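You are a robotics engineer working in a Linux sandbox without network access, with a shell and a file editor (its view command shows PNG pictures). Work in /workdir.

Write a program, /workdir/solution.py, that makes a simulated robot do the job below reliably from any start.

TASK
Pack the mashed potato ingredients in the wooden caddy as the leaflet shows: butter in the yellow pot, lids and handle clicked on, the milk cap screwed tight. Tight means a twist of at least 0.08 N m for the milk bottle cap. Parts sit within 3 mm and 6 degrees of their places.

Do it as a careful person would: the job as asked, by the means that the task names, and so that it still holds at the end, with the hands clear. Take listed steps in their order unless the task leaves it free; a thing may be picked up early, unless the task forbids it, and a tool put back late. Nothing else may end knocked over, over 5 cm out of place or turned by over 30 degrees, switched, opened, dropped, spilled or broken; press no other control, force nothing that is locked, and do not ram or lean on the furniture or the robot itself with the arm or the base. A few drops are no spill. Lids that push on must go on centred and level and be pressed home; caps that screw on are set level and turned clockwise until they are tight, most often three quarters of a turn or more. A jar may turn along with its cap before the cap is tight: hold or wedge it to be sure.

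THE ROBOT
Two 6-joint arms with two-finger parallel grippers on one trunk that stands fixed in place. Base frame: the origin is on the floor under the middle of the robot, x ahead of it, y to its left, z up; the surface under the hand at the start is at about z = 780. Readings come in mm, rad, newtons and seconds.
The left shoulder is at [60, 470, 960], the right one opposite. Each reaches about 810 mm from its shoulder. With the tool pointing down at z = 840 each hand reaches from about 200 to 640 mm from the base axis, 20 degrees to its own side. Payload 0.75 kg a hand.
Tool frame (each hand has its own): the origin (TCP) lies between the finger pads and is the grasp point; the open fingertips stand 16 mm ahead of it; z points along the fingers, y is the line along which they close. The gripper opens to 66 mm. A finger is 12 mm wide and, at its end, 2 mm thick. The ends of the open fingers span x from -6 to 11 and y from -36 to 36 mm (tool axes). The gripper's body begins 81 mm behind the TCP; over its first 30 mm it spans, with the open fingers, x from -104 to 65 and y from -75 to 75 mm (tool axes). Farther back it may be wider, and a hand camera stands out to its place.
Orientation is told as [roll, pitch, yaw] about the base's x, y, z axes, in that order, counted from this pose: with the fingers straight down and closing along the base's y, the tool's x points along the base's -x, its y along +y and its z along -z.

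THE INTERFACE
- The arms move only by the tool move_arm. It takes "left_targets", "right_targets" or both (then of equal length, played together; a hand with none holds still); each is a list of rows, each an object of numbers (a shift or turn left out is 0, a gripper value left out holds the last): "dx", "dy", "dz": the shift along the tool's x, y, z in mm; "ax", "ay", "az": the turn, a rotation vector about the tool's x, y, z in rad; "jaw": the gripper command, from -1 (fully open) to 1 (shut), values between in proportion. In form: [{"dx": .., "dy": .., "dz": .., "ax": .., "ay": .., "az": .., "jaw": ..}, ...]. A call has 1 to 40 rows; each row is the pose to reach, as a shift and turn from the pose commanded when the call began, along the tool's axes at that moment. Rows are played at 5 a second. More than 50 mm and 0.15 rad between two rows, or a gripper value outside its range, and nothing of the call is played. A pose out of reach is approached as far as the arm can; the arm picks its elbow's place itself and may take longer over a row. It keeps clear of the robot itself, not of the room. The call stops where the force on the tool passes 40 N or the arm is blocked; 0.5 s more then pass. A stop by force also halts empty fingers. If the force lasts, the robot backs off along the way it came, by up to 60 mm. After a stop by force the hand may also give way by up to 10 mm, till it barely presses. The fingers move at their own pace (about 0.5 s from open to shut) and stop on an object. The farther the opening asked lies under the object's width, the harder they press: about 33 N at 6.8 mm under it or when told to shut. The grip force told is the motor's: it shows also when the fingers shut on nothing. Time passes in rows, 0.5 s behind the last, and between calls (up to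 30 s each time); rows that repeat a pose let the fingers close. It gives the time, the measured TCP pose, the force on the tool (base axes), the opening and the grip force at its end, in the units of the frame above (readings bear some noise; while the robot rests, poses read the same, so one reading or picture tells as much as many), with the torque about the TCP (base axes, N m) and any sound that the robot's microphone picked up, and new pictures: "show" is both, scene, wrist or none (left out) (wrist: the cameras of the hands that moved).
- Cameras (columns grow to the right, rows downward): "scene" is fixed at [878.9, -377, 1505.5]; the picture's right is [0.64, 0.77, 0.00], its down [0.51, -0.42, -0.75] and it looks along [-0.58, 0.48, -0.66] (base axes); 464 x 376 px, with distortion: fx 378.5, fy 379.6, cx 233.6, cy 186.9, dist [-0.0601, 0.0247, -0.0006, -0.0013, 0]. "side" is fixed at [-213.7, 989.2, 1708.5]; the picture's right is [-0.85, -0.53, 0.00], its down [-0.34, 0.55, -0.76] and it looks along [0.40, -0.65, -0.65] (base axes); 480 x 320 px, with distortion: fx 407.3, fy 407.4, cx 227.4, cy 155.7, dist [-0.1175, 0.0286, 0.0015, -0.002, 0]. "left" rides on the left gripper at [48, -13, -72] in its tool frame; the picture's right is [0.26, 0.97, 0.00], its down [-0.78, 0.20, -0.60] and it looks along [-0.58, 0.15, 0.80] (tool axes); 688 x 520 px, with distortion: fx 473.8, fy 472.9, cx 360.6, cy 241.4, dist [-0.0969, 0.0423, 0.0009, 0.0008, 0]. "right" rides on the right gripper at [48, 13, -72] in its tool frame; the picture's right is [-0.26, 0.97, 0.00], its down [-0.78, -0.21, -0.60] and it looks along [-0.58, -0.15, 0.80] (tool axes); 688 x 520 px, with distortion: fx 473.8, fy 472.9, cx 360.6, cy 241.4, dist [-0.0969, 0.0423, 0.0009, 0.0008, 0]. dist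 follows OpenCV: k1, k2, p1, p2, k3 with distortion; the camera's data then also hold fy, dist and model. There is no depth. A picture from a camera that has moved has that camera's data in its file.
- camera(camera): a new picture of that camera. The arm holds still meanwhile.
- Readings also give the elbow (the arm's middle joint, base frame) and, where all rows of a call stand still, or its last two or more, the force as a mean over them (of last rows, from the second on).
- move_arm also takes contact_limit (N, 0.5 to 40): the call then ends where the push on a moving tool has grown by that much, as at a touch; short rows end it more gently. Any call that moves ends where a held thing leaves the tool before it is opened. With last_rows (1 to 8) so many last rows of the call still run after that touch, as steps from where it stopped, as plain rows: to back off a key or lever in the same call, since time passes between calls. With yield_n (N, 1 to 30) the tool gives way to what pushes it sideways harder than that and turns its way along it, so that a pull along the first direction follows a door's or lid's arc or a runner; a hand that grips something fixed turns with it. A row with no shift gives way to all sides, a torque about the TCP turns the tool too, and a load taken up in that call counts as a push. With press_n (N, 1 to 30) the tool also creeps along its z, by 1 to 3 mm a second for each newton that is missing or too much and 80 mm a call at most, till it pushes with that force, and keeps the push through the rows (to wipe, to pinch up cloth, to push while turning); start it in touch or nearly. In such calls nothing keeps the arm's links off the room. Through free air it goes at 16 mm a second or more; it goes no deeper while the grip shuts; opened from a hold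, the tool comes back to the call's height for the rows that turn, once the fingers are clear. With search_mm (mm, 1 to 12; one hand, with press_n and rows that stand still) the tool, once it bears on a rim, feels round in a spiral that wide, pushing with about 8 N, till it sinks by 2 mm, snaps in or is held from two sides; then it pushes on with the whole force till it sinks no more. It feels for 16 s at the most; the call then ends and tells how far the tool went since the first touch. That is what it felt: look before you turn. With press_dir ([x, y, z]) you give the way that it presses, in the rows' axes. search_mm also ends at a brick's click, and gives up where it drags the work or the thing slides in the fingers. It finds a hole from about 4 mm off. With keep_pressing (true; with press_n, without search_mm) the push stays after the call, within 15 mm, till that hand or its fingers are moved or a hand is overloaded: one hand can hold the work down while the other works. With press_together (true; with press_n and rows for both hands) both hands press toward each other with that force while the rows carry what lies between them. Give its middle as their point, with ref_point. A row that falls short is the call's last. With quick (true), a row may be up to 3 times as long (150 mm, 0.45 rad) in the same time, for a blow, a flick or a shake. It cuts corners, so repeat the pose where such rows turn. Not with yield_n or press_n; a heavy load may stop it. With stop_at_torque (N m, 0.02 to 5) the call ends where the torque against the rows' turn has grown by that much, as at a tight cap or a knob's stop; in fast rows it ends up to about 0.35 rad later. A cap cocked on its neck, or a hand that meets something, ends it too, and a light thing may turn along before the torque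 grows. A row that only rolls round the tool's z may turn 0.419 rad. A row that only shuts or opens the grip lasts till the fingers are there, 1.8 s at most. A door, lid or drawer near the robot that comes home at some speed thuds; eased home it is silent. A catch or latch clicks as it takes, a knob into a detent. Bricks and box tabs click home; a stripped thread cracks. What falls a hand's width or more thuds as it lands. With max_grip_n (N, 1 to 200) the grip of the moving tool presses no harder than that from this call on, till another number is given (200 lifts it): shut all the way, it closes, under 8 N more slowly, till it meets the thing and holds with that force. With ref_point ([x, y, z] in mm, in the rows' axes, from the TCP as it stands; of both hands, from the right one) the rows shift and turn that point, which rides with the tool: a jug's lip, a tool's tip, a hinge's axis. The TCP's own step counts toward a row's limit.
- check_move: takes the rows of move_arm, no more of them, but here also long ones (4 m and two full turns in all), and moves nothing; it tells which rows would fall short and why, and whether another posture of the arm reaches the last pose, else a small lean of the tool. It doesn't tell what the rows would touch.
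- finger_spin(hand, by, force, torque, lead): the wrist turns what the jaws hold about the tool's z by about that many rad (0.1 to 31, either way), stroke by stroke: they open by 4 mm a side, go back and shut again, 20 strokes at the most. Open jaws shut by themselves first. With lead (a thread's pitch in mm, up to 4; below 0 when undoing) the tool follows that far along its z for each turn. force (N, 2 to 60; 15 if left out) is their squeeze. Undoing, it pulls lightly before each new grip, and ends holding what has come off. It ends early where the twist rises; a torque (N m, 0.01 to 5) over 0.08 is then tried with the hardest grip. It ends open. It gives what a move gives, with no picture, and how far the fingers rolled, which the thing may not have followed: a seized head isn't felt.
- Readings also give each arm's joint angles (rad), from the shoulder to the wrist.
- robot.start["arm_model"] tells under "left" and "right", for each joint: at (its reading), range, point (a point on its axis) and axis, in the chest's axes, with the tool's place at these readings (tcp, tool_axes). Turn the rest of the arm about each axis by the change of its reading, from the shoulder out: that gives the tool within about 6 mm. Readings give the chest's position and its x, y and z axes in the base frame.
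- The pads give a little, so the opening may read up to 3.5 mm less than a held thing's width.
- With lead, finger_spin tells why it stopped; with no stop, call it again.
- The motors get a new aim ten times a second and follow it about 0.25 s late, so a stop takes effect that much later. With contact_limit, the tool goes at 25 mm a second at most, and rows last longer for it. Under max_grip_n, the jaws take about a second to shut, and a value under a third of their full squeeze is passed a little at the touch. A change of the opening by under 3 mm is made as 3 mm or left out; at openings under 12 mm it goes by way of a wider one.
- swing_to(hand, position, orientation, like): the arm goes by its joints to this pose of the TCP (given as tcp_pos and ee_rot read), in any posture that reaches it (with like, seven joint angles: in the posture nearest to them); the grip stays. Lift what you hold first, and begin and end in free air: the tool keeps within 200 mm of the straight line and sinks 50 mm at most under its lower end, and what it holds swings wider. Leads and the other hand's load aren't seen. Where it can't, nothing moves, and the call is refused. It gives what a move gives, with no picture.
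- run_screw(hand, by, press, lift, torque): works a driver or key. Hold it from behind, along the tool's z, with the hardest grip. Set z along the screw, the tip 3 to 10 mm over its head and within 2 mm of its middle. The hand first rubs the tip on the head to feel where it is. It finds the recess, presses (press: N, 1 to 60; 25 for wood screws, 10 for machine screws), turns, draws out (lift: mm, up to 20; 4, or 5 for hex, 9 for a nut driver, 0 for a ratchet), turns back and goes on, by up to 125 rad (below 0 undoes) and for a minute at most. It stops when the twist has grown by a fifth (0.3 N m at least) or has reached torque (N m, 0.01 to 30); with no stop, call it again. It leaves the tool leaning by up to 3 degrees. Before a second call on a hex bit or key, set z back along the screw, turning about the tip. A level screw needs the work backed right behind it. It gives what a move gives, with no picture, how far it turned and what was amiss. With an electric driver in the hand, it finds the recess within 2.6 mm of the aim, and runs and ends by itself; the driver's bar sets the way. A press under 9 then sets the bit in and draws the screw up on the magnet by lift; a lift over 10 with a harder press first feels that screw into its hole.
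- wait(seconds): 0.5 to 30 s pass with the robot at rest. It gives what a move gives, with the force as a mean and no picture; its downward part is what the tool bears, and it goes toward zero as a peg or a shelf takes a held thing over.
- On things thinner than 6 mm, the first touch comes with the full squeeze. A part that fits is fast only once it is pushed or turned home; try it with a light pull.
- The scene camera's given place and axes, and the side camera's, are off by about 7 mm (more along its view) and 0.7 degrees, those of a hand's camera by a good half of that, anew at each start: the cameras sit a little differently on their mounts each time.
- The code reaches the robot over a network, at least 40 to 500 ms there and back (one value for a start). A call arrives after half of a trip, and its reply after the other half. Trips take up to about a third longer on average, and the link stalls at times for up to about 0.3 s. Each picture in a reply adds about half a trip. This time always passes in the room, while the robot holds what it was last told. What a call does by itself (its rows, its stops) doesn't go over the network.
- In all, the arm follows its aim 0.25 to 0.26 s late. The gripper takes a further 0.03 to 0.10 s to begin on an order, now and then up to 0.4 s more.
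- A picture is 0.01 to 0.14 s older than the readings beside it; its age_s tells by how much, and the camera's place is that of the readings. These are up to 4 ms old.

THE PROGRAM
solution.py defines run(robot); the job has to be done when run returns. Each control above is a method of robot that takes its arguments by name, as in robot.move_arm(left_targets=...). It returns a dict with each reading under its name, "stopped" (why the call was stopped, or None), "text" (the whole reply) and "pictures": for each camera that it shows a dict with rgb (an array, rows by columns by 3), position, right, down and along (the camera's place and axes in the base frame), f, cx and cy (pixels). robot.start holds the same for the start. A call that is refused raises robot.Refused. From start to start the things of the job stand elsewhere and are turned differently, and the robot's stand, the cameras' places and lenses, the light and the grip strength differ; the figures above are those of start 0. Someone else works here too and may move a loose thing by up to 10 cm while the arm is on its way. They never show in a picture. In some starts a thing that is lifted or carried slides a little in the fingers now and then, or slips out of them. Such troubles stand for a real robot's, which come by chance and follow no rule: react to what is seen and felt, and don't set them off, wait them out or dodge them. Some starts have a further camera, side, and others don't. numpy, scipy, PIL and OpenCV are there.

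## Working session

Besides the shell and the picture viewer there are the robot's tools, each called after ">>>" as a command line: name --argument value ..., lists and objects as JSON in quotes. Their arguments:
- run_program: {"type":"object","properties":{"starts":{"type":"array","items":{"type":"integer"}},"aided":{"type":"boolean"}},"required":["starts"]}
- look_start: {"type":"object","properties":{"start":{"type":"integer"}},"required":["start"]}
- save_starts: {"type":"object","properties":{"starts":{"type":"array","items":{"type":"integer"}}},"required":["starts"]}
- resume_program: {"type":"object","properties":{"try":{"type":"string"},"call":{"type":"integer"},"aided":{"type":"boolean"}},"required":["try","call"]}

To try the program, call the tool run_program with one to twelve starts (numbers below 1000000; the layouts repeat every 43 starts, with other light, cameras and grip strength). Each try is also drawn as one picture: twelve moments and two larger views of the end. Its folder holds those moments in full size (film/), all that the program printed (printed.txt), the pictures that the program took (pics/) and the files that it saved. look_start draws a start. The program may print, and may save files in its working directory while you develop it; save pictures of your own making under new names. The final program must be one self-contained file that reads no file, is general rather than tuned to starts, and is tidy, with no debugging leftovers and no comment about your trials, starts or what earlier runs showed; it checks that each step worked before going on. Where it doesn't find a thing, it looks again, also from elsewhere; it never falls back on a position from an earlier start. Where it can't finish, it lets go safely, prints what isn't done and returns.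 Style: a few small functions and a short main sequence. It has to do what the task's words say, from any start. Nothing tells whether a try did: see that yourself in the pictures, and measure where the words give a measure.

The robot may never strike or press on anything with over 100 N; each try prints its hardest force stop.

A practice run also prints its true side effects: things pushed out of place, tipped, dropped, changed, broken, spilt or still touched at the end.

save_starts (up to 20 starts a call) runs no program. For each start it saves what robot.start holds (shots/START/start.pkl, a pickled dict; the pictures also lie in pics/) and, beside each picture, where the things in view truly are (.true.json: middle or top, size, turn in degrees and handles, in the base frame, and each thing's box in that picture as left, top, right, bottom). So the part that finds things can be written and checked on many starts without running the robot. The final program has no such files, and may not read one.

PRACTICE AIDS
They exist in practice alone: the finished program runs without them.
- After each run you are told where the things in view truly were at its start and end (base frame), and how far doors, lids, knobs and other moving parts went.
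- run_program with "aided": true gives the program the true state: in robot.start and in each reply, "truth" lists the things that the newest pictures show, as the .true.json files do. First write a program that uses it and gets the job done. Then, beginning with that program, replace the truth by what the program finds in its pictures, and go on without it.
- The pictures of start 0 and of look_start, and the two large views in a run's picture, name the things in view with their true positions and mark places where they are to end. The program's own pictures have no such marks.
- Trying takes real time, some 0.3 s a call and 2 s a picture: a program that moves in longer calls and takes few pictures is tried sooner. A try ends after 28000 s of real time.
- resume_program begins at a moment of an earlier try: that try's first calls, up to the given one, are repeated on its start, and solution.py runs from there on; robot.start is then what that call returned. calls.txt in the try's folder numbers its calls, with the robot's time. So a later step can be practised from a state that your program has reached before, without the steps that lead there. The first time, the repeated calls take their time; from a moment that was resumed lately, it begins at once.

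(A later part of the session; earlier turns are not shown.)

```bash
cd /workdir; cat src/c_view.py src/d_arm.py
```

```text
# ---------------------------------------------------------------- pictures

WOOD = np.array([0.16, -0.33, 5.1])
COLOURS = {  # log(red / green), log(blue / green) and log(green), less those of the board: middle and spread
    "green": ((-0.72, -0.36, -0.3), (0.22, 0.16, 0.8)), "blue": ((-0.66, 0.74, -0.5), (0.2, 0.2, 0.8)),
    "purple": ((0.2, 0.86, -0.8), (0.13, 0.2, 0.8)), "yellow": ((0.05, -1.15, 0), (0.12, 0.42, 0.8)),
    "red": ((0.88, 0.02, -1), (0.22, 0.16, 0.8)), "white": ((-0.12, 0.25, 0.15), (0.08, 0.14, 0.5)),
    "dark": ((-0.1, 0.25, -1.1), (0.1, 0.14, 0.4)), "butter": ((-0.1, -0.13, 0.3), (0.055, 0.13, 0.3)),
    "steel": ((-0.14, 0.3, -0.4), (0.09, 0.14, 0.8)),
}


class View:
    """One picture of a hand's camera, with the camera's pose and the fingers that stand in front of it."""

    def __init__(self, picture, mount, gap):
        self.rgb = picture["rgb"]
        self.size = np.array(self.rgb.shape[1::-1])
        self.focal = np.array([picture["f"], picture.get("fy", picture["f"])])
        self.centre = np.array([picture["cx"], picture["cy"]])
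        self.lens = np.array(picture.get("dist", np.zeros(5)))
        self.pose, self.mount, self.gap = np.eye(4), mount, gap
        self.fingers = finger_shape(gap)
        self.covers, self.wood, self.mask, self.maps = [], WOOD, 1, {}
        logs = np.log(cv2.GaussianBlur(self.rgb.astype(np.float32), (0, 0), 0.7) + 30)
        grey = logs.mean(2, keepdims=True)
        self.layers = np.dstack([0.6 * grey, 2 * (logs - grey)])
        logs = np.log(cv2.pyrDown(self.rgb.astype(np.float32)) + 8)
        self.tints = np.dstack([logs[..., ::2] - logs[..., 1:2], logs[..., 1]])

    def pixels(self, points):
        """Where points in the camera's frame fall in the picture."""
        x = points[..., :2] / np.maximum(points[..., 2:], 1e-3)
        r2 = np.minimum((x * x).sum(-1, keepdims=True), 4)
        k1, k2, p1, p2 = self.lens[:4]
        skew = 2 * (x[..., :1] * p2 + x[..., 1:] * p1)
        return (x * (1 + k1 * r2 + k2 * r2 * r2 + skew) + r2 * [p2, p1]) * self.focal + self.centre

    def frames(self, points):
        uv = self.pixels(points)
        return (points[..., 2] > 15) & ((uv > 4) & (uv < self.size - 5)).all(-1)

    def sees(self, points, bodies):
        """Which points lie in the picture, hidden neither by the fingers nor by the (shape, pose) pairs."""
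        seen = self.frames(apply(inverse(self.pose), points))
        for shape, T, grown in [(self.fingers, self.pose @ inverse(self.mount), 0.7)] + [(*b, -0.4) for b in bodies]:
            back = inverse(T)
            seen[seen] = ~shape.hides(apply(back, self.pose[:3, 3]), apply(back, points[seen]), grown)
        return seen

    def cells(self, points):
        """Rows and columns, in the maps of half size, of points in the camera's frame."""
        uv = np.clip(self.pixels(points) / 2 + 0.5, 0, self.size / 2 - 1).astype(int)
        return uv[..., 1], uv[..., 0]

    def sample(self, layer, points):
        return layer[self.cells(points)] * self.frames(points)

    def clear(self, bodies=()):
        """A map of half size: 0 where the fingers or the (shape, pose) pairs are, else 1."""
        mask = np.ones(self.tints.shape[:2], np.uint8)
        for shape, T in [(self.fingers, self.pose @ inverse(self.mount)), *bodies]:
            for solid in shape.solids:
                points = apply(inverse(self.pose) @ T, solid.dots(15) if shape is self.fingers else solid.corners)
                points = points[points[:, 2] > np.maximum(np.hypot(*points[:, :2].T) / 2, 5)]
                if len(points) > 2:
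                    cv2.fillConvexPoly(mask, cv2.convexHull((self.pixels(points) / 2).astype(np.int32)), 0)
        return cv2.erode(mask, np.ones((3, 3), np.uint8))

    @cached_property
    def edge_maps(self):
        """Maps of half size that tell, for eight directions, whether an edge that runs that way is near."""
        dx, dy = (cv2.Sobel(self.layers, -1, k, 1 - k, scale=0.25) for k in (1, 0))
        whole, maps = np.linalg.norm(np.dstack([dx, dy]), axis=2), []
        for angle in np.arange(8) * np.pi / 8:
            slope = np.linalg.norm(dy * np.float32(np.cos(angle)) - dx * np.float32(np.sin(angle)), axis=2)
            strong = np.clip(slope / 0.06 - 0.25, 0, 1) * (slope > 0.9 * whole)
            maps.append(cv2.pyrDown(cv2.dilate(cv2.blur(strong, (2, 2)), np.ones((5, 5), np.uint8))))
        return np.array(maps)

    def evidence(self, colour, points, tangents):
        """How much the picture has of a colour, or of an "edge" along the tangents, at points; and which it shows."""
        cells = self.cells(points)
        seen = self.frames(points) * self.mask[cells]
        if colour == "edge":
            along = tangents[..., :2] * points[..., 2:] - points[..., :2] * tangents[..., 2:]
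            ways = np.round(np.arctan2(along[..., 1], along[..., 0]) * 8 / np.pi).astype(int) % 8
            return self.edge_maps[(ways, *cells)], seen
        if colour not in self.maps:
            middle, width = COLOURS[colour]
            self.maps[colour] = np.exp(-0.5 * (((self.tints - self.wood - middle) / width) ** 2).sum(2))
        return self.maps[colour][cells], seen

    def balance(self, bodies):
        """Takes the board's colour as the measure for all others, if enough of it shows."""
        spots = corners(range(-105, 170, 15), [y for y in range(-410, 411, 15) if abs(y) > 140], [0])
        spots = spots[self.sees(spots, bodies)]
        tints = self.tints[self.cells(apply(inverse(self.pose), spots))]
        tints = tints[(np.abs(tints - WOOD) < (0.2, 0.22, 0.7)).all(1)]
        if len(tints) > 40:
            self.wood = np.median(tints, axis=0)

    def outline(self, T, edges):
        """Pixels and normals of edge samples whose frame is T, seen from the camera."""
        points = apply(T, edges[:, :3])
        uv = self.pixels(points)
        along = unit(self.pixels(points + 0.1 * edges[:, 3:] @ T[:3, :3].T) - uv)
        return uv, along[:, ::-1] * [1, -1]

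    def steps(self, uv, normals, reach):
        """The five strongest steps of colour along each normal: their offsets and strengths."""
        offsets = np.arange(-reach - 2, reach + 3)
        profile = 0
        for aside in range(-2, 3):
            at = (uv[:, None] + offsets[:, None] * normals[:, None] + aside * normals[:, None, ::-1] * [1, -1])
            profile += cv2.remap(self.layers, at.astype(np.float32), None, cv2.INTER_LINEAR,
                                 borderMode=cv2.BORDER_REPLICATE) / 5
        slope = np.linalg.norm(profile[:, 2:] - profile[:, :-2], axis=2)
        a, b, c = slope[:, :-2], slope[:, 1:-1], slope[:, 2:]
        peaks = np.where((b >= a) & (b > c), b, 0)
        exact = offsets[2:-2] + np.clip(0.5 * (a - c) / np.minimum(a - 2 * b + c, -1e-6), -0.5, 0.5)
        best = np.argsort(-peaks, axis=1)[:, :5]
        return np.take_along_axis(exact, best, 1), np.take_along_axis(peaks, best, 1)


class Match:
    """The edges of a shape that one view shows, with the steps of colour near them."""

    def __init__(self, view, shape, T, bodies, width, hidden=True):
        self.view = view
        edges = shape.edges(apply(inverse(T), view.pose[:3, 3]))
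        points = apply(T, edges[:, :3])
        seen = view.sees(points, [(shape, T)] + bodies) if hidden else view.frames(apply(inverse(view.pose), points))
        self.points = edges[seen, :3]
        if seen.any():
            self.uv, self.normals = view.outline(inverse(view.pose) @ T, edges[seen])
            self.offsets, self.strengths = view.steps(self.uv, self.normals, int(2 + 1.8 * width))

    def misses(self, T):
        """The Jacobian for a twist in the shape's frame, and the ways (pixels) to the steps with their weights."""
        own = inverse(self.view.pose) @ T
        points = apply(own, self.points)
        uv = self.view.pixels(points)
        gradient = np.stack([((self.view.pixels(points + 0.01 * axis) - uv) * self.normals).sum(1) * 100
                             for axis in own[:3, :3].T], axis=1)
        misses = self.offsets - ((uv - self.uv) * self.normals).sum(1, keepdims=True)
        return np.c_[gradient, np.cross(self.points, gradient)], misses, np.minimum(self.strengths / 0.1, 1) ** 2


def descend(J, misses, weights, twists, middle, prior, width):
    """One step of a robust fit from each twist: the new twists, the old ones' merits and what the edges tell."""
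    misses = misses - (twists @ J.T)[..., None]
    merits = weights * np.exp(-0.5 * (misses / width) ** 2)
    misses, merits = np.take_along_axis(misses, merits.argmax(2)[..., None], 2)[..., 0], merits.max(2)
    weighted = J.T * (merits / (width ** 2 + 2 * misses ** 2))[:, None]
    pull = weighted @ misses[..., None] + prior @ (middle - twists)[..., None]
    return twists + np.linalg.solve(weighted @ J + prior, pull)[..., 0], merits.mean(1), weighted @ J


class Fit:
    """The pose near a guess at which a shape's edges best lie on those of the views; widths are in pixels."""

    def __init__(self, shape, guess, doubt, views, bodies=(), widths=(4, 2, 1), start=None, hidden=True, tries=0):
        self.pose, prior = guess if start is None else start, np.linalg.inv(doubt)
        self.count, self.quality, self.knowledge = 0, 0.0, np.zeros((6, 6))
        for k, width in enumerate(widths):
            matches = [Match(view, shape, self.pose, list(bodies) + view.covers, width, hidden) for view in views]
            matches = [match for match in matches if len(match.points)]
            if not matches:
                break
            rows = list(map(np.concatenate, zip(*(match.misses(self.pose) for match in matches))))
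            twists, narrowing = np.zeros((1, 6)), [width] * 4
            if tries and k == 0:
                twists = np.random.default_rng(0).multivariate_normal(twists[0], doubt, tries)
                narrowing = np.geomspace(max(width / 3, 2), widths[-1], 8)
            for near in narrowing:
                twists, merits, told = descend(*rows, twists, to_twist(inverse(self.pose) @ guess), prior, near)
            best = np.argmax(merits - 0.003 * ((twists @ prior) * twists).sum(1))
            self.pose = self.pose @ from_twist(twists[best])
            self.count, self.quality, self.knowledge = len(rows[0]), merits[best], told[best]
        self.doubt = np.linalg.inv(self.knowledge + prior)


class Search(Fit):
    """A fit in one view from many starts, up to about a centimetre off the guess."""

    def __init__(self, shape, guess, doubt, view, bodies):
        scale = view.focal[0] / np.linalg.norm((guess - view.pose)[:3, 3])
        widths = np.maximum(scale * np.array([6, 1.5, 0.9, 0.55]), 1)
        super().__init__(shape, guess, doubt, [view], bodies, widths, tries=100)
        self.found = self.quality > 0.5 and self.count > 15


# ---------------------------------------------------------------- the arms

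CADDY_GUESS = np.array([420.0, 0, 792])
SLACK = np.array([2.0, 20.0, 6.0, 2.5, 3.0, 4.0]) / 1000
STIFFNESS = np.array([350, 190, 450, 50, 120, 20])
ERROR_SIZES = np.array([40, 40, 8, 0.012, 0.012, 0.08, 0.04, 0.04, 0.06, 0.06, 0.07, 1, 1, 1.5, 0.004, 0.004])
VIEW_NOISE = spread(0.4, 0.4, 0.5, 0.0015, 0.0015, 0.001)


class Trouble(Exception):
    """A step did not work out."""


def jaw(gap):
    return {} if gap is None else {"jaw": float(np.clip(1 - 2 * gap / OPEN, -1, 1))}


class Arm:
    """An arm in terms of its read joint angles, and the errors that lead from these to its true pose."""

    def __init__(self, robot, hand):
        self.robot, self.hand, self.side = robot, hand, 1 if hand == "left" else -1
        model = robot.start["arm_model"][hand]
        points = np.array(model["point"] + [model["tcp"]])[[1, 3, 5, 7]]
        self.shoulder = points[0] + robot.start["chest position"]
        self.lengths = np.linalg.norm(np.diff(points, axis=0), axis=1)
        self.base, self.errors, self.error_doubt = pose(self.shoulder - CADDY_GUESS), np.zeros(16), spread(*ERROR_SIZES)
        self.sightings, self.lag, self.held, self.grasp = [], np.zeros(6), None, np.eye(4)
        self.joints, self.other, self.heard = None, None, ""
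        self.home = self.solve(pose([200, 0, 150], DOWN))
        self.read(robot.start)
        picture = robot.start["pictures"][hand]
        axes = Rotation.from_matrix(np.array([picture[key] for key in ("right", "down", "along")]).T).as_matrix()
        self.mount = inverse(self.tool) @ pose(picture["position"] - CADDY_GUESS, axes)
        self.view = View(picture, self.mount, self.gap)

    def read(self, reply):
        axes = Rotation.from_euler("xyz", reply[self.hand + "_ee_rot"]).as_matrix() @ DOWN
        joints = self.solve(pose(reply[self.hand + "_tcp_pos"] - self.shoulder, axes))
        if self.joints is not None:
            self.lag = self.lag - (joints - self.joints)
        self.joints, self.gap, self.reply = joints, reply[self.hand + "_finger_gap"], reply

    def call(self, rows, **options):
        reply = self.robot.move_arm(**{self.hand + "_targets": rows}, **options)
        self.read(reply)
        self.other.read(reply)
        self.heard += reply.get("heard") or ""
        return reply

    # kinematics

    def chain(self, q):
        """The tool's pose from the shoulder, for joint angles counted from the arm standing straight up."""
        swivel = turn(q[0] * Z)
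        upper, fore = swivel @ turn(q[1] * Y), swivel @ turn((q[1] + q[2]) * Y)
        tool = fore @ turn(q[3] * Z) @ turn(q[4] * Y) @ turn(q[5] * Z)
        return pose(self.lengths @ [upper[:, 2], fore[:, 2], tool[:, 2]], tool)

    def solve(self, T):
        a, b, c = self.lengths
        wrist = T[:3, 3] - c * T[:3, 2]
        elbow = np.arccos(np.clip((wrist @ wrist - a * a - b * b) / (2 * a * b), -1, 1))
        swivel = np.arctan2(wrist[1], wrist[0])
        lean = np.arctan2(np.hypot(*wrist[:2]), wrist[2]) - np.arctan2(b * np.sin(elbow), a + b * np.cos(elbow))
        R = (turn(swivel * Z) @ turn((lean + elbow) * Y)).T @ T[:3, :3]
        return np.array([swivel, lean, elbow, np.arctan2(R[1, 2], R[0, 2]), np.arccos(np.clip(R[2, 2], -1, 1)),
                         np.arctan2(R[2, 1], -R[2, 0])])

    def true(self, q, errors=None):
        e = self.errors if errors is None else errors
        return self.base @ pose(e[:3], turn([e[3], e[4], 0])) @ self.chain(q + e[5:11]) @ from_twist([*e[11:], 0])

    def angles(self, T):
        """The readings at which the tool truly is at T."""
        e = self.errors
        root = self.base @ pose(e[:3], turn([e[3], e[4], 0]))
        return self.solve(inverse(root) @ T @ inverse(from_twist([*e[11:], 0]))) - e[5:11]

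    @property
    def tool(self):
        return self.true(self.joints)

    def forearm(self, q):
        wrist = self.true(q) @ pose(-self.lengths[2] * Z)
        return wrist @ pose(axes=(turn(q[3] * Z) @ turn(q[4] * Y) @ turn(q[5] * Z)).T)

    @property
    def bodies(self):
        return [(PALM + finger_shape(round(self.gap)), self.tool), (FOREARM, self.forearm(self.joints))]

    def dots(self, q):
        """Points on the forearm, the hand and what it holds."""
        own = [PALM_DOTS, finger_dots(round(self.gap))] + ([apply(self.grasp, self.held.dots)] if self.held else [])
        return np.vstack([apply(self.true(q), np.vstack(own)), apply(self.forearm(q), FOREARM_DOTS)])

    def room(self, q):
        """How far (rad) a posture lies inside the joints' ranges and away from the stretched arm and wrist."""
        elbow = min(q[2], q[2] + self.errors[7])
        return min(elbow - 0.3, 2.8 - q[2], 1.38 - q[1], 2.2 - abs(q[0]), 1.5 - abs(q[3]), q[4] - 0.3,
                   2.15 - q[4], 2.95 - abs(q[5]))

    # calibration

    def learn(self, camera, knowledge):
        """Takes in where the camera truly is and fits the arm's errors to all such sightings."""
        weight = knowledge @ np.linalg.inv(np.eye(6) + in_outer_frame(camera, VIEW_NOISE) @ knowledge)
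        self.sightings.append((self.joints, inverse(camera @ inverse(self.mount)), weight))
        for _ in range(3 if len(self.sightings) < 5 else 1):
            normal = np.diag(ERROR_SIZES ** -2.0)
            pull = -normal @ self.errors
            for q, back, weight in self.sightings:
                J = slopes(lambda e: self.true(q, e), self.errors, ERROR_SIZES / 1000)
                miss = to_twist(self.true(q) @ back)
                weighted = J.T @ weight / (1 + (len(self.sightings) > 4) * (miss @ weight @ miss) / 30)
                normal, pull = normal + weighted @ J, pull - weighted @ miss
            self.errors, self.error_doubt = self.errors + np.linalg.solve(normal, pull), np.linalg.inv(normal)

    def camera_doubt(self):
        J = slopes(lambda e: self.true(self.joints, e), self.errors, ERROR_SIZES / 1000)
        return J @ self.error_doubt @ J.T + in_outer_frame(self.tool @ self.mount, VIEW_NOISE)

    def snap(self):
        view = View(self.call([{}], show="wrist")["pictures"][self.hand], self.mount, self.gap)
        view.pose, view.wood, self.view = self.tool @ self.mount, self.view.wood, view
        return view

    # motion

    def aims(self, path, force=np.zeros(3)):
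        """The motors' aims for a path: each joint leads by its friction's slack and by its give under a rising force."""
        last, way, aims = self.joints, np.zeros(6), []
        for k, q in enumerate(path):
            pads = np.array([apply(self.true(q + change), PAD) for change in np.eye(7, 6) / 1000])
            q = q + (pads[:6] - pads[6]) @ force * min(k / 4, 1) / STIFFNESS
            way, last = np.clip(way + (q - last) / (SLACK if force.any() else 0.001), -1, 1), q
            aims.append(q + way * SLACK)
        return aims

    def drive(self, aims, gap=None):
        """Leads the motors' aim through these postures, in steps that the robot accepts."""
        last, twists = self.chain(self.joints + self.lag), []
        back = inverse(last)
        for T in map(self.chain, aims):
            n = int(strides(last, T, 48, 0.14)) + 1
            twists += [to_twist(back @ between(last, T, (k + 1) / n)).tolist() for k in range(n)]
            last = T
        self.lag = aims[-1] - self.joints
        reply = self.call([dict(zip(("dx", "dy", "dz", "ax", "ay", "az"), twist), **jaw(gap)) for twist in twists])
        if reply["stopped"]:
            self.lag = np.zeros(6)
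            raise Trouble(f"the {self.hand} hand was stopped: {reply['stopped']}")
        return reply

    def play(self, path, gap=None):
        """Plays postures as rows; the joints end in the middle of their slack."""
        aims = self.aims(path)
        self.drive(aims + [aims[-1], aims[-1], path[-1]], gap)
        self.lag = np.clip(self.lag * (np.abs(aims[-1] - path[-1]) < 0.9 * SLACK), -SLACK, SLACK)

    def follow(self, path, gap=None):
        for k in range(0, len(path), 24):
            self.play(path[k:k + 24], gap)

    def bear(self, path, force):
        """Follows a path while pushing with a force, and lets up; gives the twist about the tool's z at the path's end."""
        reply = self.drive(self.aims([path[0]] * 4 + path, np.array(force)))
        self.drive([path[-1]] * 2)
        return -self.chain(self.joints)[:3, 2] @ reply[self.hand + "_torque"]

    def press(self, forces):
        """Presses straight down with one force after another; tells whether the last part gripped has snapped home."""
        for force in takewhile(lambda force: "snap" not in self.heard, forces):
            self.bear([self.joints] * 3, -force * Z)
            print('    press', force, self.heard)  # dev
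        return "snap" in self.heard

    def arc(self, start, goal, pace=1.0):
        """A smooth way through joint space."""
        poses = [self.chain(start + share * (goal - start)) for share in np.linspace(0, 1, 9)]
        worst = max(strides(A, B, 36, 0.11) for A, B in zip(poses, poses[1:]))
        t = np.linspace(0, 1, int(8 * 1.3 * worst / pace) + 3)[1:]
        eased = t - 0.3 * np.sin(2 * np.pi * t) / (2 * np.pi)
        return [start + share * (goal - start) for share in eased]

    def straight(self, T, step):
        """A straight way for the tool, in rows of so many mm."""
        n = int(strides(self.tool, T, step, step / 300)) + 1
        return [self.angles(between(self.tool, T, (k + 1) / n)) for k in range(n)]

    def reach(self, T, step=6, gap=None):
        self.follow(self.straight(T, step), gap)

    def trim(self, T, tolerance, lever=30, tries=5):
        """Corrects the tool's pose till it is that near to T sideways, a lever's length from the tool too."""
        for _ in range(tries):
            miss = to_twist(inverse(pose(T[:3, 3])) @ self.tool @ inverse(pose(axes=T[:3, :3])))
            if np.hypot(*miss[:2]) + lever * abs(miss[5]) < tolerance and abs(miss[2]) < 2:
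                return
            self.play([self.angles(shifted(T, np.clip(miss[2], -1.5, 1.5) * Z))])

    def set_jaws(self, gap, **options):
        self.call([jaw(gap)] * 3, **options)
```

```bash
cd /workdir; cat src/e_find.py src/f_move.py src/g_survey.py
```

```text
# ---------------------------------------------------------------- finding the caddy

def climb(scores, start, doubt, rounds=7, tries=150, seed=0):
    """The pose near start that scores best, by sampling ever more narrowly from a Gaussian."""
    random, root = np.random.default_rng(seed), np.linalg.cholesky(doubt)
    middle, width = np.zeros(6), np.full(6, 1.3)
    for _ in range(rounds):
        draws = middle + width * random.normal(size=(tries, 6))
        costs = 0.002 * (draws ** 2).sum(1) - scores(start @ np.array([from_twist(root @ z) for z in draws]))
        elite = draws[np.argsort(costs)[:tries // 8]]
        middle, width = elite.mean(0), 0.7 * elite.std(0) + 0.3 * width
    return start @ from_twist(root @ middle)


def caddy_scores(view, poses):
    """How well each pose of the caddy puts red-brown inside its outline and pale wood around it."""
    clear = view.clear()
    red = (np.clip(view.tints[..., 0], 0.2, 0.6) - 0.4) * 5 * clear
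    pale = np.clip(-6 * view.tints[..., 1], 0, 1) * np.maximum(-red, 0) - np.maximum(red, 0)
    inner = np.vstack(frame((-76, 76), (-113, 113), WALL_TOP, 10) + frame((-45, 45), (-80, 80), WALL_TOP, 16))[:, :3]
    outer = np.vstack(frame((-86, 86), (-123, 123), 0, 10) + frame((-84, 84), (-121, 121), WALL_TOP, 10))[:, :3]
    body, scores = block((-81, 81), (-118, 118), (-1, WALL_TOP + 1)), []
    for T in inverse(view.pose) @ poses:
        around = outer[~body.hides(inverse(T)[:3, 3], outer)]
        scores.append(view.sample(red, apply(T, inner)).mean() + view.sample(pale, apply(T, around)).mean())
    return np.array(scores) / 2


def fit_mount(arm, views):
    """Finds how the camera sits on the hand from the fingers in its pictures."""
    for view in views:
        view.pose = arm.mount
    shape, doubt = finger_shape(views[0].gap), in_outer_frame(arm.mount, spread(2.5, 2.5, 5, 0.008, 0.008, 0.008))
    starts = [pose(arm.mount[:3, :3] @ c) for c in corners((-3, 0, 3), (-3, 0, 3), (0,))]
    fits = [Fit(shape, T, doubt, views, widths=(14, 8, 4, 2, 1, 1), hidden=False) for T in starts]
    best = max(fits, key=lambda fit: fit.quality)
    arm.mount = inverse(best.pose) @ arm.mount
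    for view in views:
        view.mount, view.pose = arm.mount, arm.tool @ arm.mount
    arm.mq = best.quality  # dev
    return best.quality > 0.4


def locate(arm, view, bodies, tries=1):
    """Corrects the view's pose by the edges of the caddy and board, and lets the arm learn from it."""
    doubt = arm.camera_doubt()
    fits = [Fit(SCENE, np.eye(4), doubt, [view], bodies, (3, 2, 1))]
    if np.trace(in_outer_frame(inverse(pose(view.pose[:3, 3] + 300 * view.pose[:3, 2])), doubt)[:3, :3]) > 12:
        for seed in range(tries):
            start = climb(partial(caddy_scores, view), np.eye(4), doubt, seed=seed)
            fits.append(Fit(SCENE, np.eye(4), doubt, [view], bodies, (10, 8, 6, 4, 3, 2, 1, 1), start))
    fit = max(fits, key=lambda fit: fit.quality)
    view.quality = fit.quality, fit.count, [round(f.quality, 2) for f in fits]  # dev
    if fit.quality < 0.56 or fit.count < 40:
        return False
    view.pose = inverse(fit.pose) @ view.pose
    arm.learn(view.pose, fit.knowledge)
    return True


def search_caddy(view):
    """The caddy's rough pose in the frame of the view's pose."""
    poses = np.array([pose([x, y, 0], turn(yaw * Z))
                      for x, y, yaw in product(range(-208, 209, 16), range(-256, 257, 16), (-0.2, 0, 0.2))])
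    best = poses[caddy_scores(view, poses).argmax()]
    return climb(partial(caddy_scores, view), best, spread(8, 8, 3, 1e-4, 1e-4, 0.1), 4, 80)


def camera_pose(arm, target, distance, heading, dip):
    """The tool's pose at which the camera looks at target from that far, along a heading and so far below level."""
    along = turn(heading * Z) @ turn(dip * Y) @ X
    right = turn(heading * Z) @ Y
    camera = pose(target - distance * along, np.array([right, np.cross(along, right), along]).T)
    return camera @ pose(axes=turn(-0.13 * X)) @ inverse(arm.mount)


# ---------------------------------------------------------------- finding the parts

def marks(part):
    """Samples of a round part that faces the camera with its x: rows of point, normal and tangent, by colour."""
    found = {"edge": []}
    for r0, z0, r1, z1, colour in part.paint:
        angles = np.arange(0, 6, np.pi / 3) if z0 == z1 else np.linspace(-0.9, 0.9, 4)
        for (r, z), angle in product(((r0, z0), (r1, z1)), angles):
            out = turn(angle * Z) @ X
            found.setdefault(colour, []).append([r * out + z * Z, unit((z1 - z0) * out + (r0 - r1) * Z), 0 * Z])
    for (r, z), angle in product(part.rims, np.arange(0, 6, np.pi / 6)):
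        out, end = turn(angle * Z) @ X, float(z > part.height - 1) - float(z < 3)
        found["edge"].append([r * out + z * Z, out + end * Z, np.cross(Z, out)])
    radius, top = part.profile[1]
    for z, side in product(np.arange(6, top, 10), (1, -1)):
        found["edge"].append([[0, side * radius, z], X, Z])
    return {colour: np.array(rows, float) for colour, rows in found.items()}


def part_scores(part, views, poses):
    """How well the colours and edges in the views bear out each pose of a round part, from 0 to 1."""
    samples = marks(part)
    sums = {colour: np.zeros((2, len(poses))) for colour in samples}
    for view in views:
        own = (inverse(view.pose) @ poses).astype(np.float32)
        chosen = view.frames(own[:, :3, 3] + own[:, :3, 2] * part.height / 2)
        feet, axes = own[chosen, :3, 3], own[chosen, :3, 2]
        across = unit(np.cross(feet, axes))
        R = np.stack([np.cross(across, axes), across, axes], axis=1)
        for colour, rows in samples.items():
            points, normals, tangents = (rows[:, k].astype(np.float32) @ R for k in range(3))
            points += feet[:, None]
            facing = (unit(points) * normals).sum(-1) < (0.25 * (colour == "edge") - 0.1)
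            values, seen = view.evidence(colour, points, tangents)
            sums[colour][:, chosen] += (values * seen * facing).sum(1), (seen * facing).sum(1)
    means = [total / (count + 0.3 * len(samples[colour])) for colour, (total, count) in sums.items()]
    return np.sqrt(means[0] * np.prod(means[1:], axis=0) ** (1 / len(means[1:])))


def ground(points):
    """The height of what lies under the points."""
    x, y = points[..., 0], points[..., 1]
    on_board = (x > BOARD_X[0]) & (x < BOARD_X[1]) & (np.abs(y) < BOARD_Y[1])
    return np.where((np.abs(x) < 72) & (np.abs(y) < 109), FLOOR, np.where(on_board, 0, TABLE))


def rests(part, ys, lying):
    """Poses in which a round part can rest between two values of y: upright or astride the board's edge, or lying."""
    radius, found = part.profile[0][0], []

    def add(axes, feet):
        poses = np.tile(pose(axes=axes), (len(feet), 1, 1))
        poses[:, :3, 3] = feet
        found.append(poses[(feet[:, 1] > min(ys)) & (feet[:, 1] < max(ys))])

    step = 7 if lying else 4
    spots = np.dstack(np.meshgrid(np.arange(-170, 200, step), np.arange(min(ys), max(ys), step), 0)).reshape(-1, 3)
    spots = spots + np.outer(ground(spots), Z)
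    if lying:
        for heading in np.arange(0, 6.2, np.pi / 9):
            axes = turn(heading * Z) @ turn(np.pi / 2 * Y)
            add(axes, spots + radius * Z - axes[:, 2] * part.height / 2)
        return np.vstack(found)
    add(np.eye(3), spots)
    for edge, over in product(frame(BOARD_X, BOARD_Y, 0, 4), np.arange(-0.1 * radius, radius, 3)):
        along = edge[0, 3:]
        axes = turn(np.arcsin(min(-TABLE / (radius + over), 0.7)) * along)
        add(axes, edge[:, :3] + over * axes @ np.cross(along, Z))
    return np.vstack(found)


def rest_doubt(T, sideways):
    """How far a resting part's pose may lie from a guess."""
    if T[2, 2] > 0.995:
        return spread(sideways, sideways, 0.6, 0.006, 0.006, 0.3)
    return spread(sideways, sideways, sideways, 0.1, 0.1, 0.01)


def refit(part, guess, views, bodies, sideways):
    """The best fit of a part's edges near a guess."""
    widths = (6, 4, 2, 1) if sideways > 2 else (3, 2, 1)
    spins = np.arange(0, 1.5, 0.26) if isinstance(part, Cube) else [0]
    fits = [Fit(part.shape, guess @ pose(axes=turn(spin * Z)), rest_doubt(guess, sideways), views, bodies, widths)
            for spin in spins]
    return max(fits, key=lambda fit: fit.quality)


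def best_rest(part, views, bodies, ys, lying):
    """The score and pose of the best place for a part in the views."""
    poses = rests(part, ys, lying)
    scores = np.concatenate([part_scores(part, views, poses[k:k + 8000]) for k in range(0, len(poses), 8000)])
    middles, found = poses[:, :3, 3] + poses[:, :3, 2] * part.height / 2, []
    for _ in range(20):
        k = scores.argmax()
        if clearance(apply(poses[k], part.dots), bodies) > -4:
            T = climb(partial(part_scores, part, views), poses[k], rest_doubt(poses[k], 2), 3, 64)
            fit = refit(part, T, views, bodies, 2)
            misses = sum(np.linalg.norm(place - fit.pose[:3, 3]) < 12 for place in part.missed)
            found.append((np.sqrt(part_scores(part, views, fit.pose[None])[0] * fit.quality) - 0.06 * misses, fit.pose))
        scores[(np.linalg.norm(middles - middles[k], axis=1) < 15) & (poses[:, :3, 2] @ poses[k, :3, 2] > 0.97)] = 0
        if len(found) == 4:
            break
    return max(found, key=first, default=(0, None))


# ---------------------------------------------------------------- moving about

class Bench:
    """The two arms and the parts, as far as they are known."""

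    def __init__(self, robot):
        self.robot, (self.caddy, *self.parts) = robot, kit()
        self.arms = [Arm(robot, "left"), Arm(robot, "right")]
        self.arms[0].other, self.arms[1].other = self.arms[::-1]

    def things(self, *ignored):
        """The parts that lie about, as (shape, pose) pairs."""
        held = [arm.held for arm in self.arms]
        return [part.body for part in [self.caddy, *self.parts] if part.pose is not None and part not in (*ignored, *held)]

    def obstacles(self, *ignored):
        return [(BOARD, np.eye(4)), (ROOM, np.eye(4))] + self.things(*ignored)


def cheapest(options, surcharge):
    """Of sorted (cost, option) pairs, the one that costs least with its surcharge."""
    best = np.inf, None
    for cost, option in options:
        if cost >= best[0]:
            break
        best = min(best, (cost + surcharge(option), option), key=first)
    return best


def raised(arm, q, height):
    """A posture above q with the tool at that height, drawn in towards the shoulder as far as reach demands."""
    T = arm.true(q)
    inward = unit((arm.base[:3, 3] - T[:3, 3]) * [1, 1, 0])
    for pull in (0, 15, 35, 60, 100, 150):
        above = arm.angles(shifted(T, max(height - T[2, 3], 0) * Z + pull * inward))
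        if arm.room(above) >= min(arm.room(q) - 0.01, 0.05):
            return above
    return q


def upright(arm, q):
    """The posture near q, with the wrist where it is, in which the held part stands upright."""
    T, wrist = arm.true(q) @ arm.grasp, arm.forearm(q)[:3, 3]
    return arm.angles(pose(wrist, levelled(T, 0)[:3, :3] @ T[:3, :3].T) @ pose(-wrist) @ arm.true(q))


def route(bench, arm, goal):
    """Postures that lead up, across and down to the goal at the least height that keeps well clear, or None."""
    bodies = bench.obstacles() + arm.other.bodies
    least = min(clearance(arm.dots(q), bodies) for q in (arm.joints, goal)) - 1.5
    level = arm.held and min((arm.true(q) @ arm.grasp)[2, 2] for q in (arm.joints, goal)) > 0.98

    def leg(a, b, margin):
        way = [upright(arm, q) if level else q for q in arm.arc(a, b)] if np.abs(a - b).max() > 1e-3 else []
        order = way[len(way) // 2:] + way[:len(way) // 2]
        return way if all(clearance(arm.dots(q), bodies, 25) > margin for q in order) else None

    for margin, detour, height in product((20, 10, least), (False, True), (-100, 80, 105, 130, 160, 200, 260, 330)):
        stops = [raised(arm, arm.joints, height), *[arm.home] * detour, raised(arm, goal, height)]
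        legs = [(a, b, margin) for a, b in zip(stops, stops[1:])] + [(arm.joints, stops[0], least), (stops[-1], goal, least)]
        ways = list(takewhile(lambda way: way is not None, (leg(*ends) for ends in legs)))
        if len(ways) == len(legs):
            return (ways[-2] + sum(ways[:-2], []) + ways[-1])[:-1] + [goal]
    return None


def travel(bench, arm, goal):
    way = route(bench, arm, goal)
    if way is None:
        raise Trouble(f"the {arm.hand} hand finds no free way")
    arm.follow(way)


def park(bench, arm):
    if np.abs(arm.home - arm.joints).max() > 0.1:
        travel(bench, arm, arm.home)


def aim(bench, arm, target, distance, heading, dip=1.1, sights=np.zeros((0, 3)), covers=()):
    """Brings the camera near a wanted view of the target, where it sees the sights; headings count to the other side."""
    bodies, view = bench.obstacles() + arm.other.bodies, copy(arm.view)

    def surcharge(q):
        if arm.room(q) < 0.02 or clearance(arm.dots(q), bodies) < 15:
            return np.inf
        view.pose = arm.true(q) @ arm.mount
        return 5 * (~view.sees(sights, [*covers, *arm.other.bodies])).sum() / max(len(sights), 1)

    changes = product(np.arange(-1.6, 1.7, 0.2), np.arange(-0.5, 0.31, 0.1), (0.9, 1, 1.15, 1.3, 1.5))
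    options = [(abs(swing) + 1.5 * abs(nod) + 3 * abs(scale - 1),
                arm.angles(camera_pose(arm, np.array(target), distance * scale, swing - arm.side * heading, dip + nod)))
               for swing, nod, scale in changes]
    q = cheapest(sorted(options, key=first), surcharge)[1]
    if q is None:
        raise Trouble(f"the {arm.hand} hand cannot look at {np.round(target)}")
    travel(bench, arm, q)


def track(bench, view, starts=((0, 0, 0),)):
    """Follows the caddy, which slides when it is touched, and with it all that is packed."""
    dividers = [part for part in bench.parts if part.packed and part.kind == "divider"]
    shape = sum((part.shape.moved(part.place) for part in dividers), CADDY)
    fits = [Search(shape, shifted(levelled(bench.caddy.pose, 0), start), spread(3, 3, 1.5, 0.005, 0.005, 0.02), view,
                   bench.things(bench.caddy, *dividers)) for start in starts]
    fit = max(fits, key=lambda fit: fit.quality)
    note(view, 'track', bench.caddy, fit)  # dev
    if fit.quality < 0.55 or fit.count < 40:
        return len(starts) == 1 and track(bench, view, corners((-10, 0, 10), (-10, 0, 10), [0]))
    carry_along(bench, fit.pose @ inverse(bench.caddy.pose))
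    return True


def carry_along(bench, change):
    for part in [bench.caddy, *bench.parts]:
        if part.packed:
            part.pose = change @ part.pose


def look(arm):
    """A new picture, with what the hands hide in it."""
    view = arm.snap()
    view.covers = arm.other.bodies
    return view


def find_caddy(bench, arm):
    """Finds the camera's mount and the caddy, from one view after another until one fits."""
    views = [arm.view]
    for distance, heading in ((470, 0.9), (400, 0.6), (430, 1.1), (380, 0.2), (450, 0.7), (350, 0.9)):
        aim(bench, arm, (0, 0, 0), distance, heading)
        views.append(arm.snap())
        arm.base = inverse(search_caddy(views[-1])) @ arm.base
        if len(views) > 2 and fit_mount(arm, views) and locate(arm, views[-1], [], 3):
            return
    raise Trouble(f"the {arm.hand} camera does not find the caddy")


# ---------------------------------------------------------------- surveying the table

SURVEY = [((0, 0), 340, 0.0), ((0, 20), 330, 1.5), ((0, 190), 370, 0.7), ((10, 320), 390, 1.5), ((-10, 440), 370, 1.3),
          ((-40, 420), 380, 0.0), ((-30, 230), 380, 0.0), ((60, 380), 370, 0.6)]
EASIEST_FIRST = ["lid", "pot", "cube", "bottle", "cap", "shaker", "top"]


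def survey(bench, arm, stops):
    """Pictures of the arm's own side of the table; they calibrate the arm as long as nothing is packed."""
    park(bench, arm.other)
    arm.set_jaws(OPEN)
    views = []
    for (x, y), distance, heading in stops:
        aim(bench, arm, (x, arm.side * y, 0), distance, heading, 1.15)
        views.append(look(arm))
        if not any(part.packed for part in bench.parts):
            locate(arm, views[-1], bench.things(bench.caddy))
        views[-1].balance([bench.caddy.body])
    return views


def seek(bench, part, views, ys, enough):
    """Takes the likeliest place for a part between two values of y as its pose, if it scores enough."""
    for view in views:
        view.mask = view.clear(bench.things(part, bench.caddy))
    bodies = bench.things(part) + [(BOARD, np.eye(4))]
    score, T = best_rest(part, views, bodies, ys, False)
    if score < 0.6 and part.height > 40:
        score, T = max((score, T), best_rest(part, views, bodies, ys, True), key=first)
    print('    seek', part.name, '%.2f' % score, T is not None and fmt([*T[:3, 3], np.degrees(np.arccos(T[2, 2]))]))  # dev
    part.pose = T if score > enough else None
    return score > enough


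def find_parts(bench, arm):
    """Surveys one side of the table for the parts that belong there."""
    views = survey(bench, arm, SURVEY)
    lost = [part for part in bench.parts if part.pose is None and part.side == arm.side]
    for part in sorted(lost, key=lambda part: (EASIEST_FIRST.index(part.kind), part.name)):
        seek(bench, part, views, (-20 * arm.side, 540 * arm.side), 0.4)


def find_again(bench, part):
    """Looks for a part round the place where it was last known to be, then on both sides of the table."""
    if not isinstance(part, Round):
        raise Trouble(f"the {part.name} is lost")
    for x, y, _ in part.missed[-1:]:
        arm = bench.arms[int(y < 0)]
        views = survey(bench, arm, [((x, abs(y)), 340, heading) for heading in (0, 0.75, 1.5)])
        if seek(bench, part, views, (y - 140, y + 140), 0.52):
            return
    for arm in bench.arms[::part.side]:
        if seek(bench, part, survey(bench, arm, SURVEY), (-120 * arm.side, 600 * arm.side), 0.42):
            return
    raise Trouble(f"the {part.name} is not to be seen")
```

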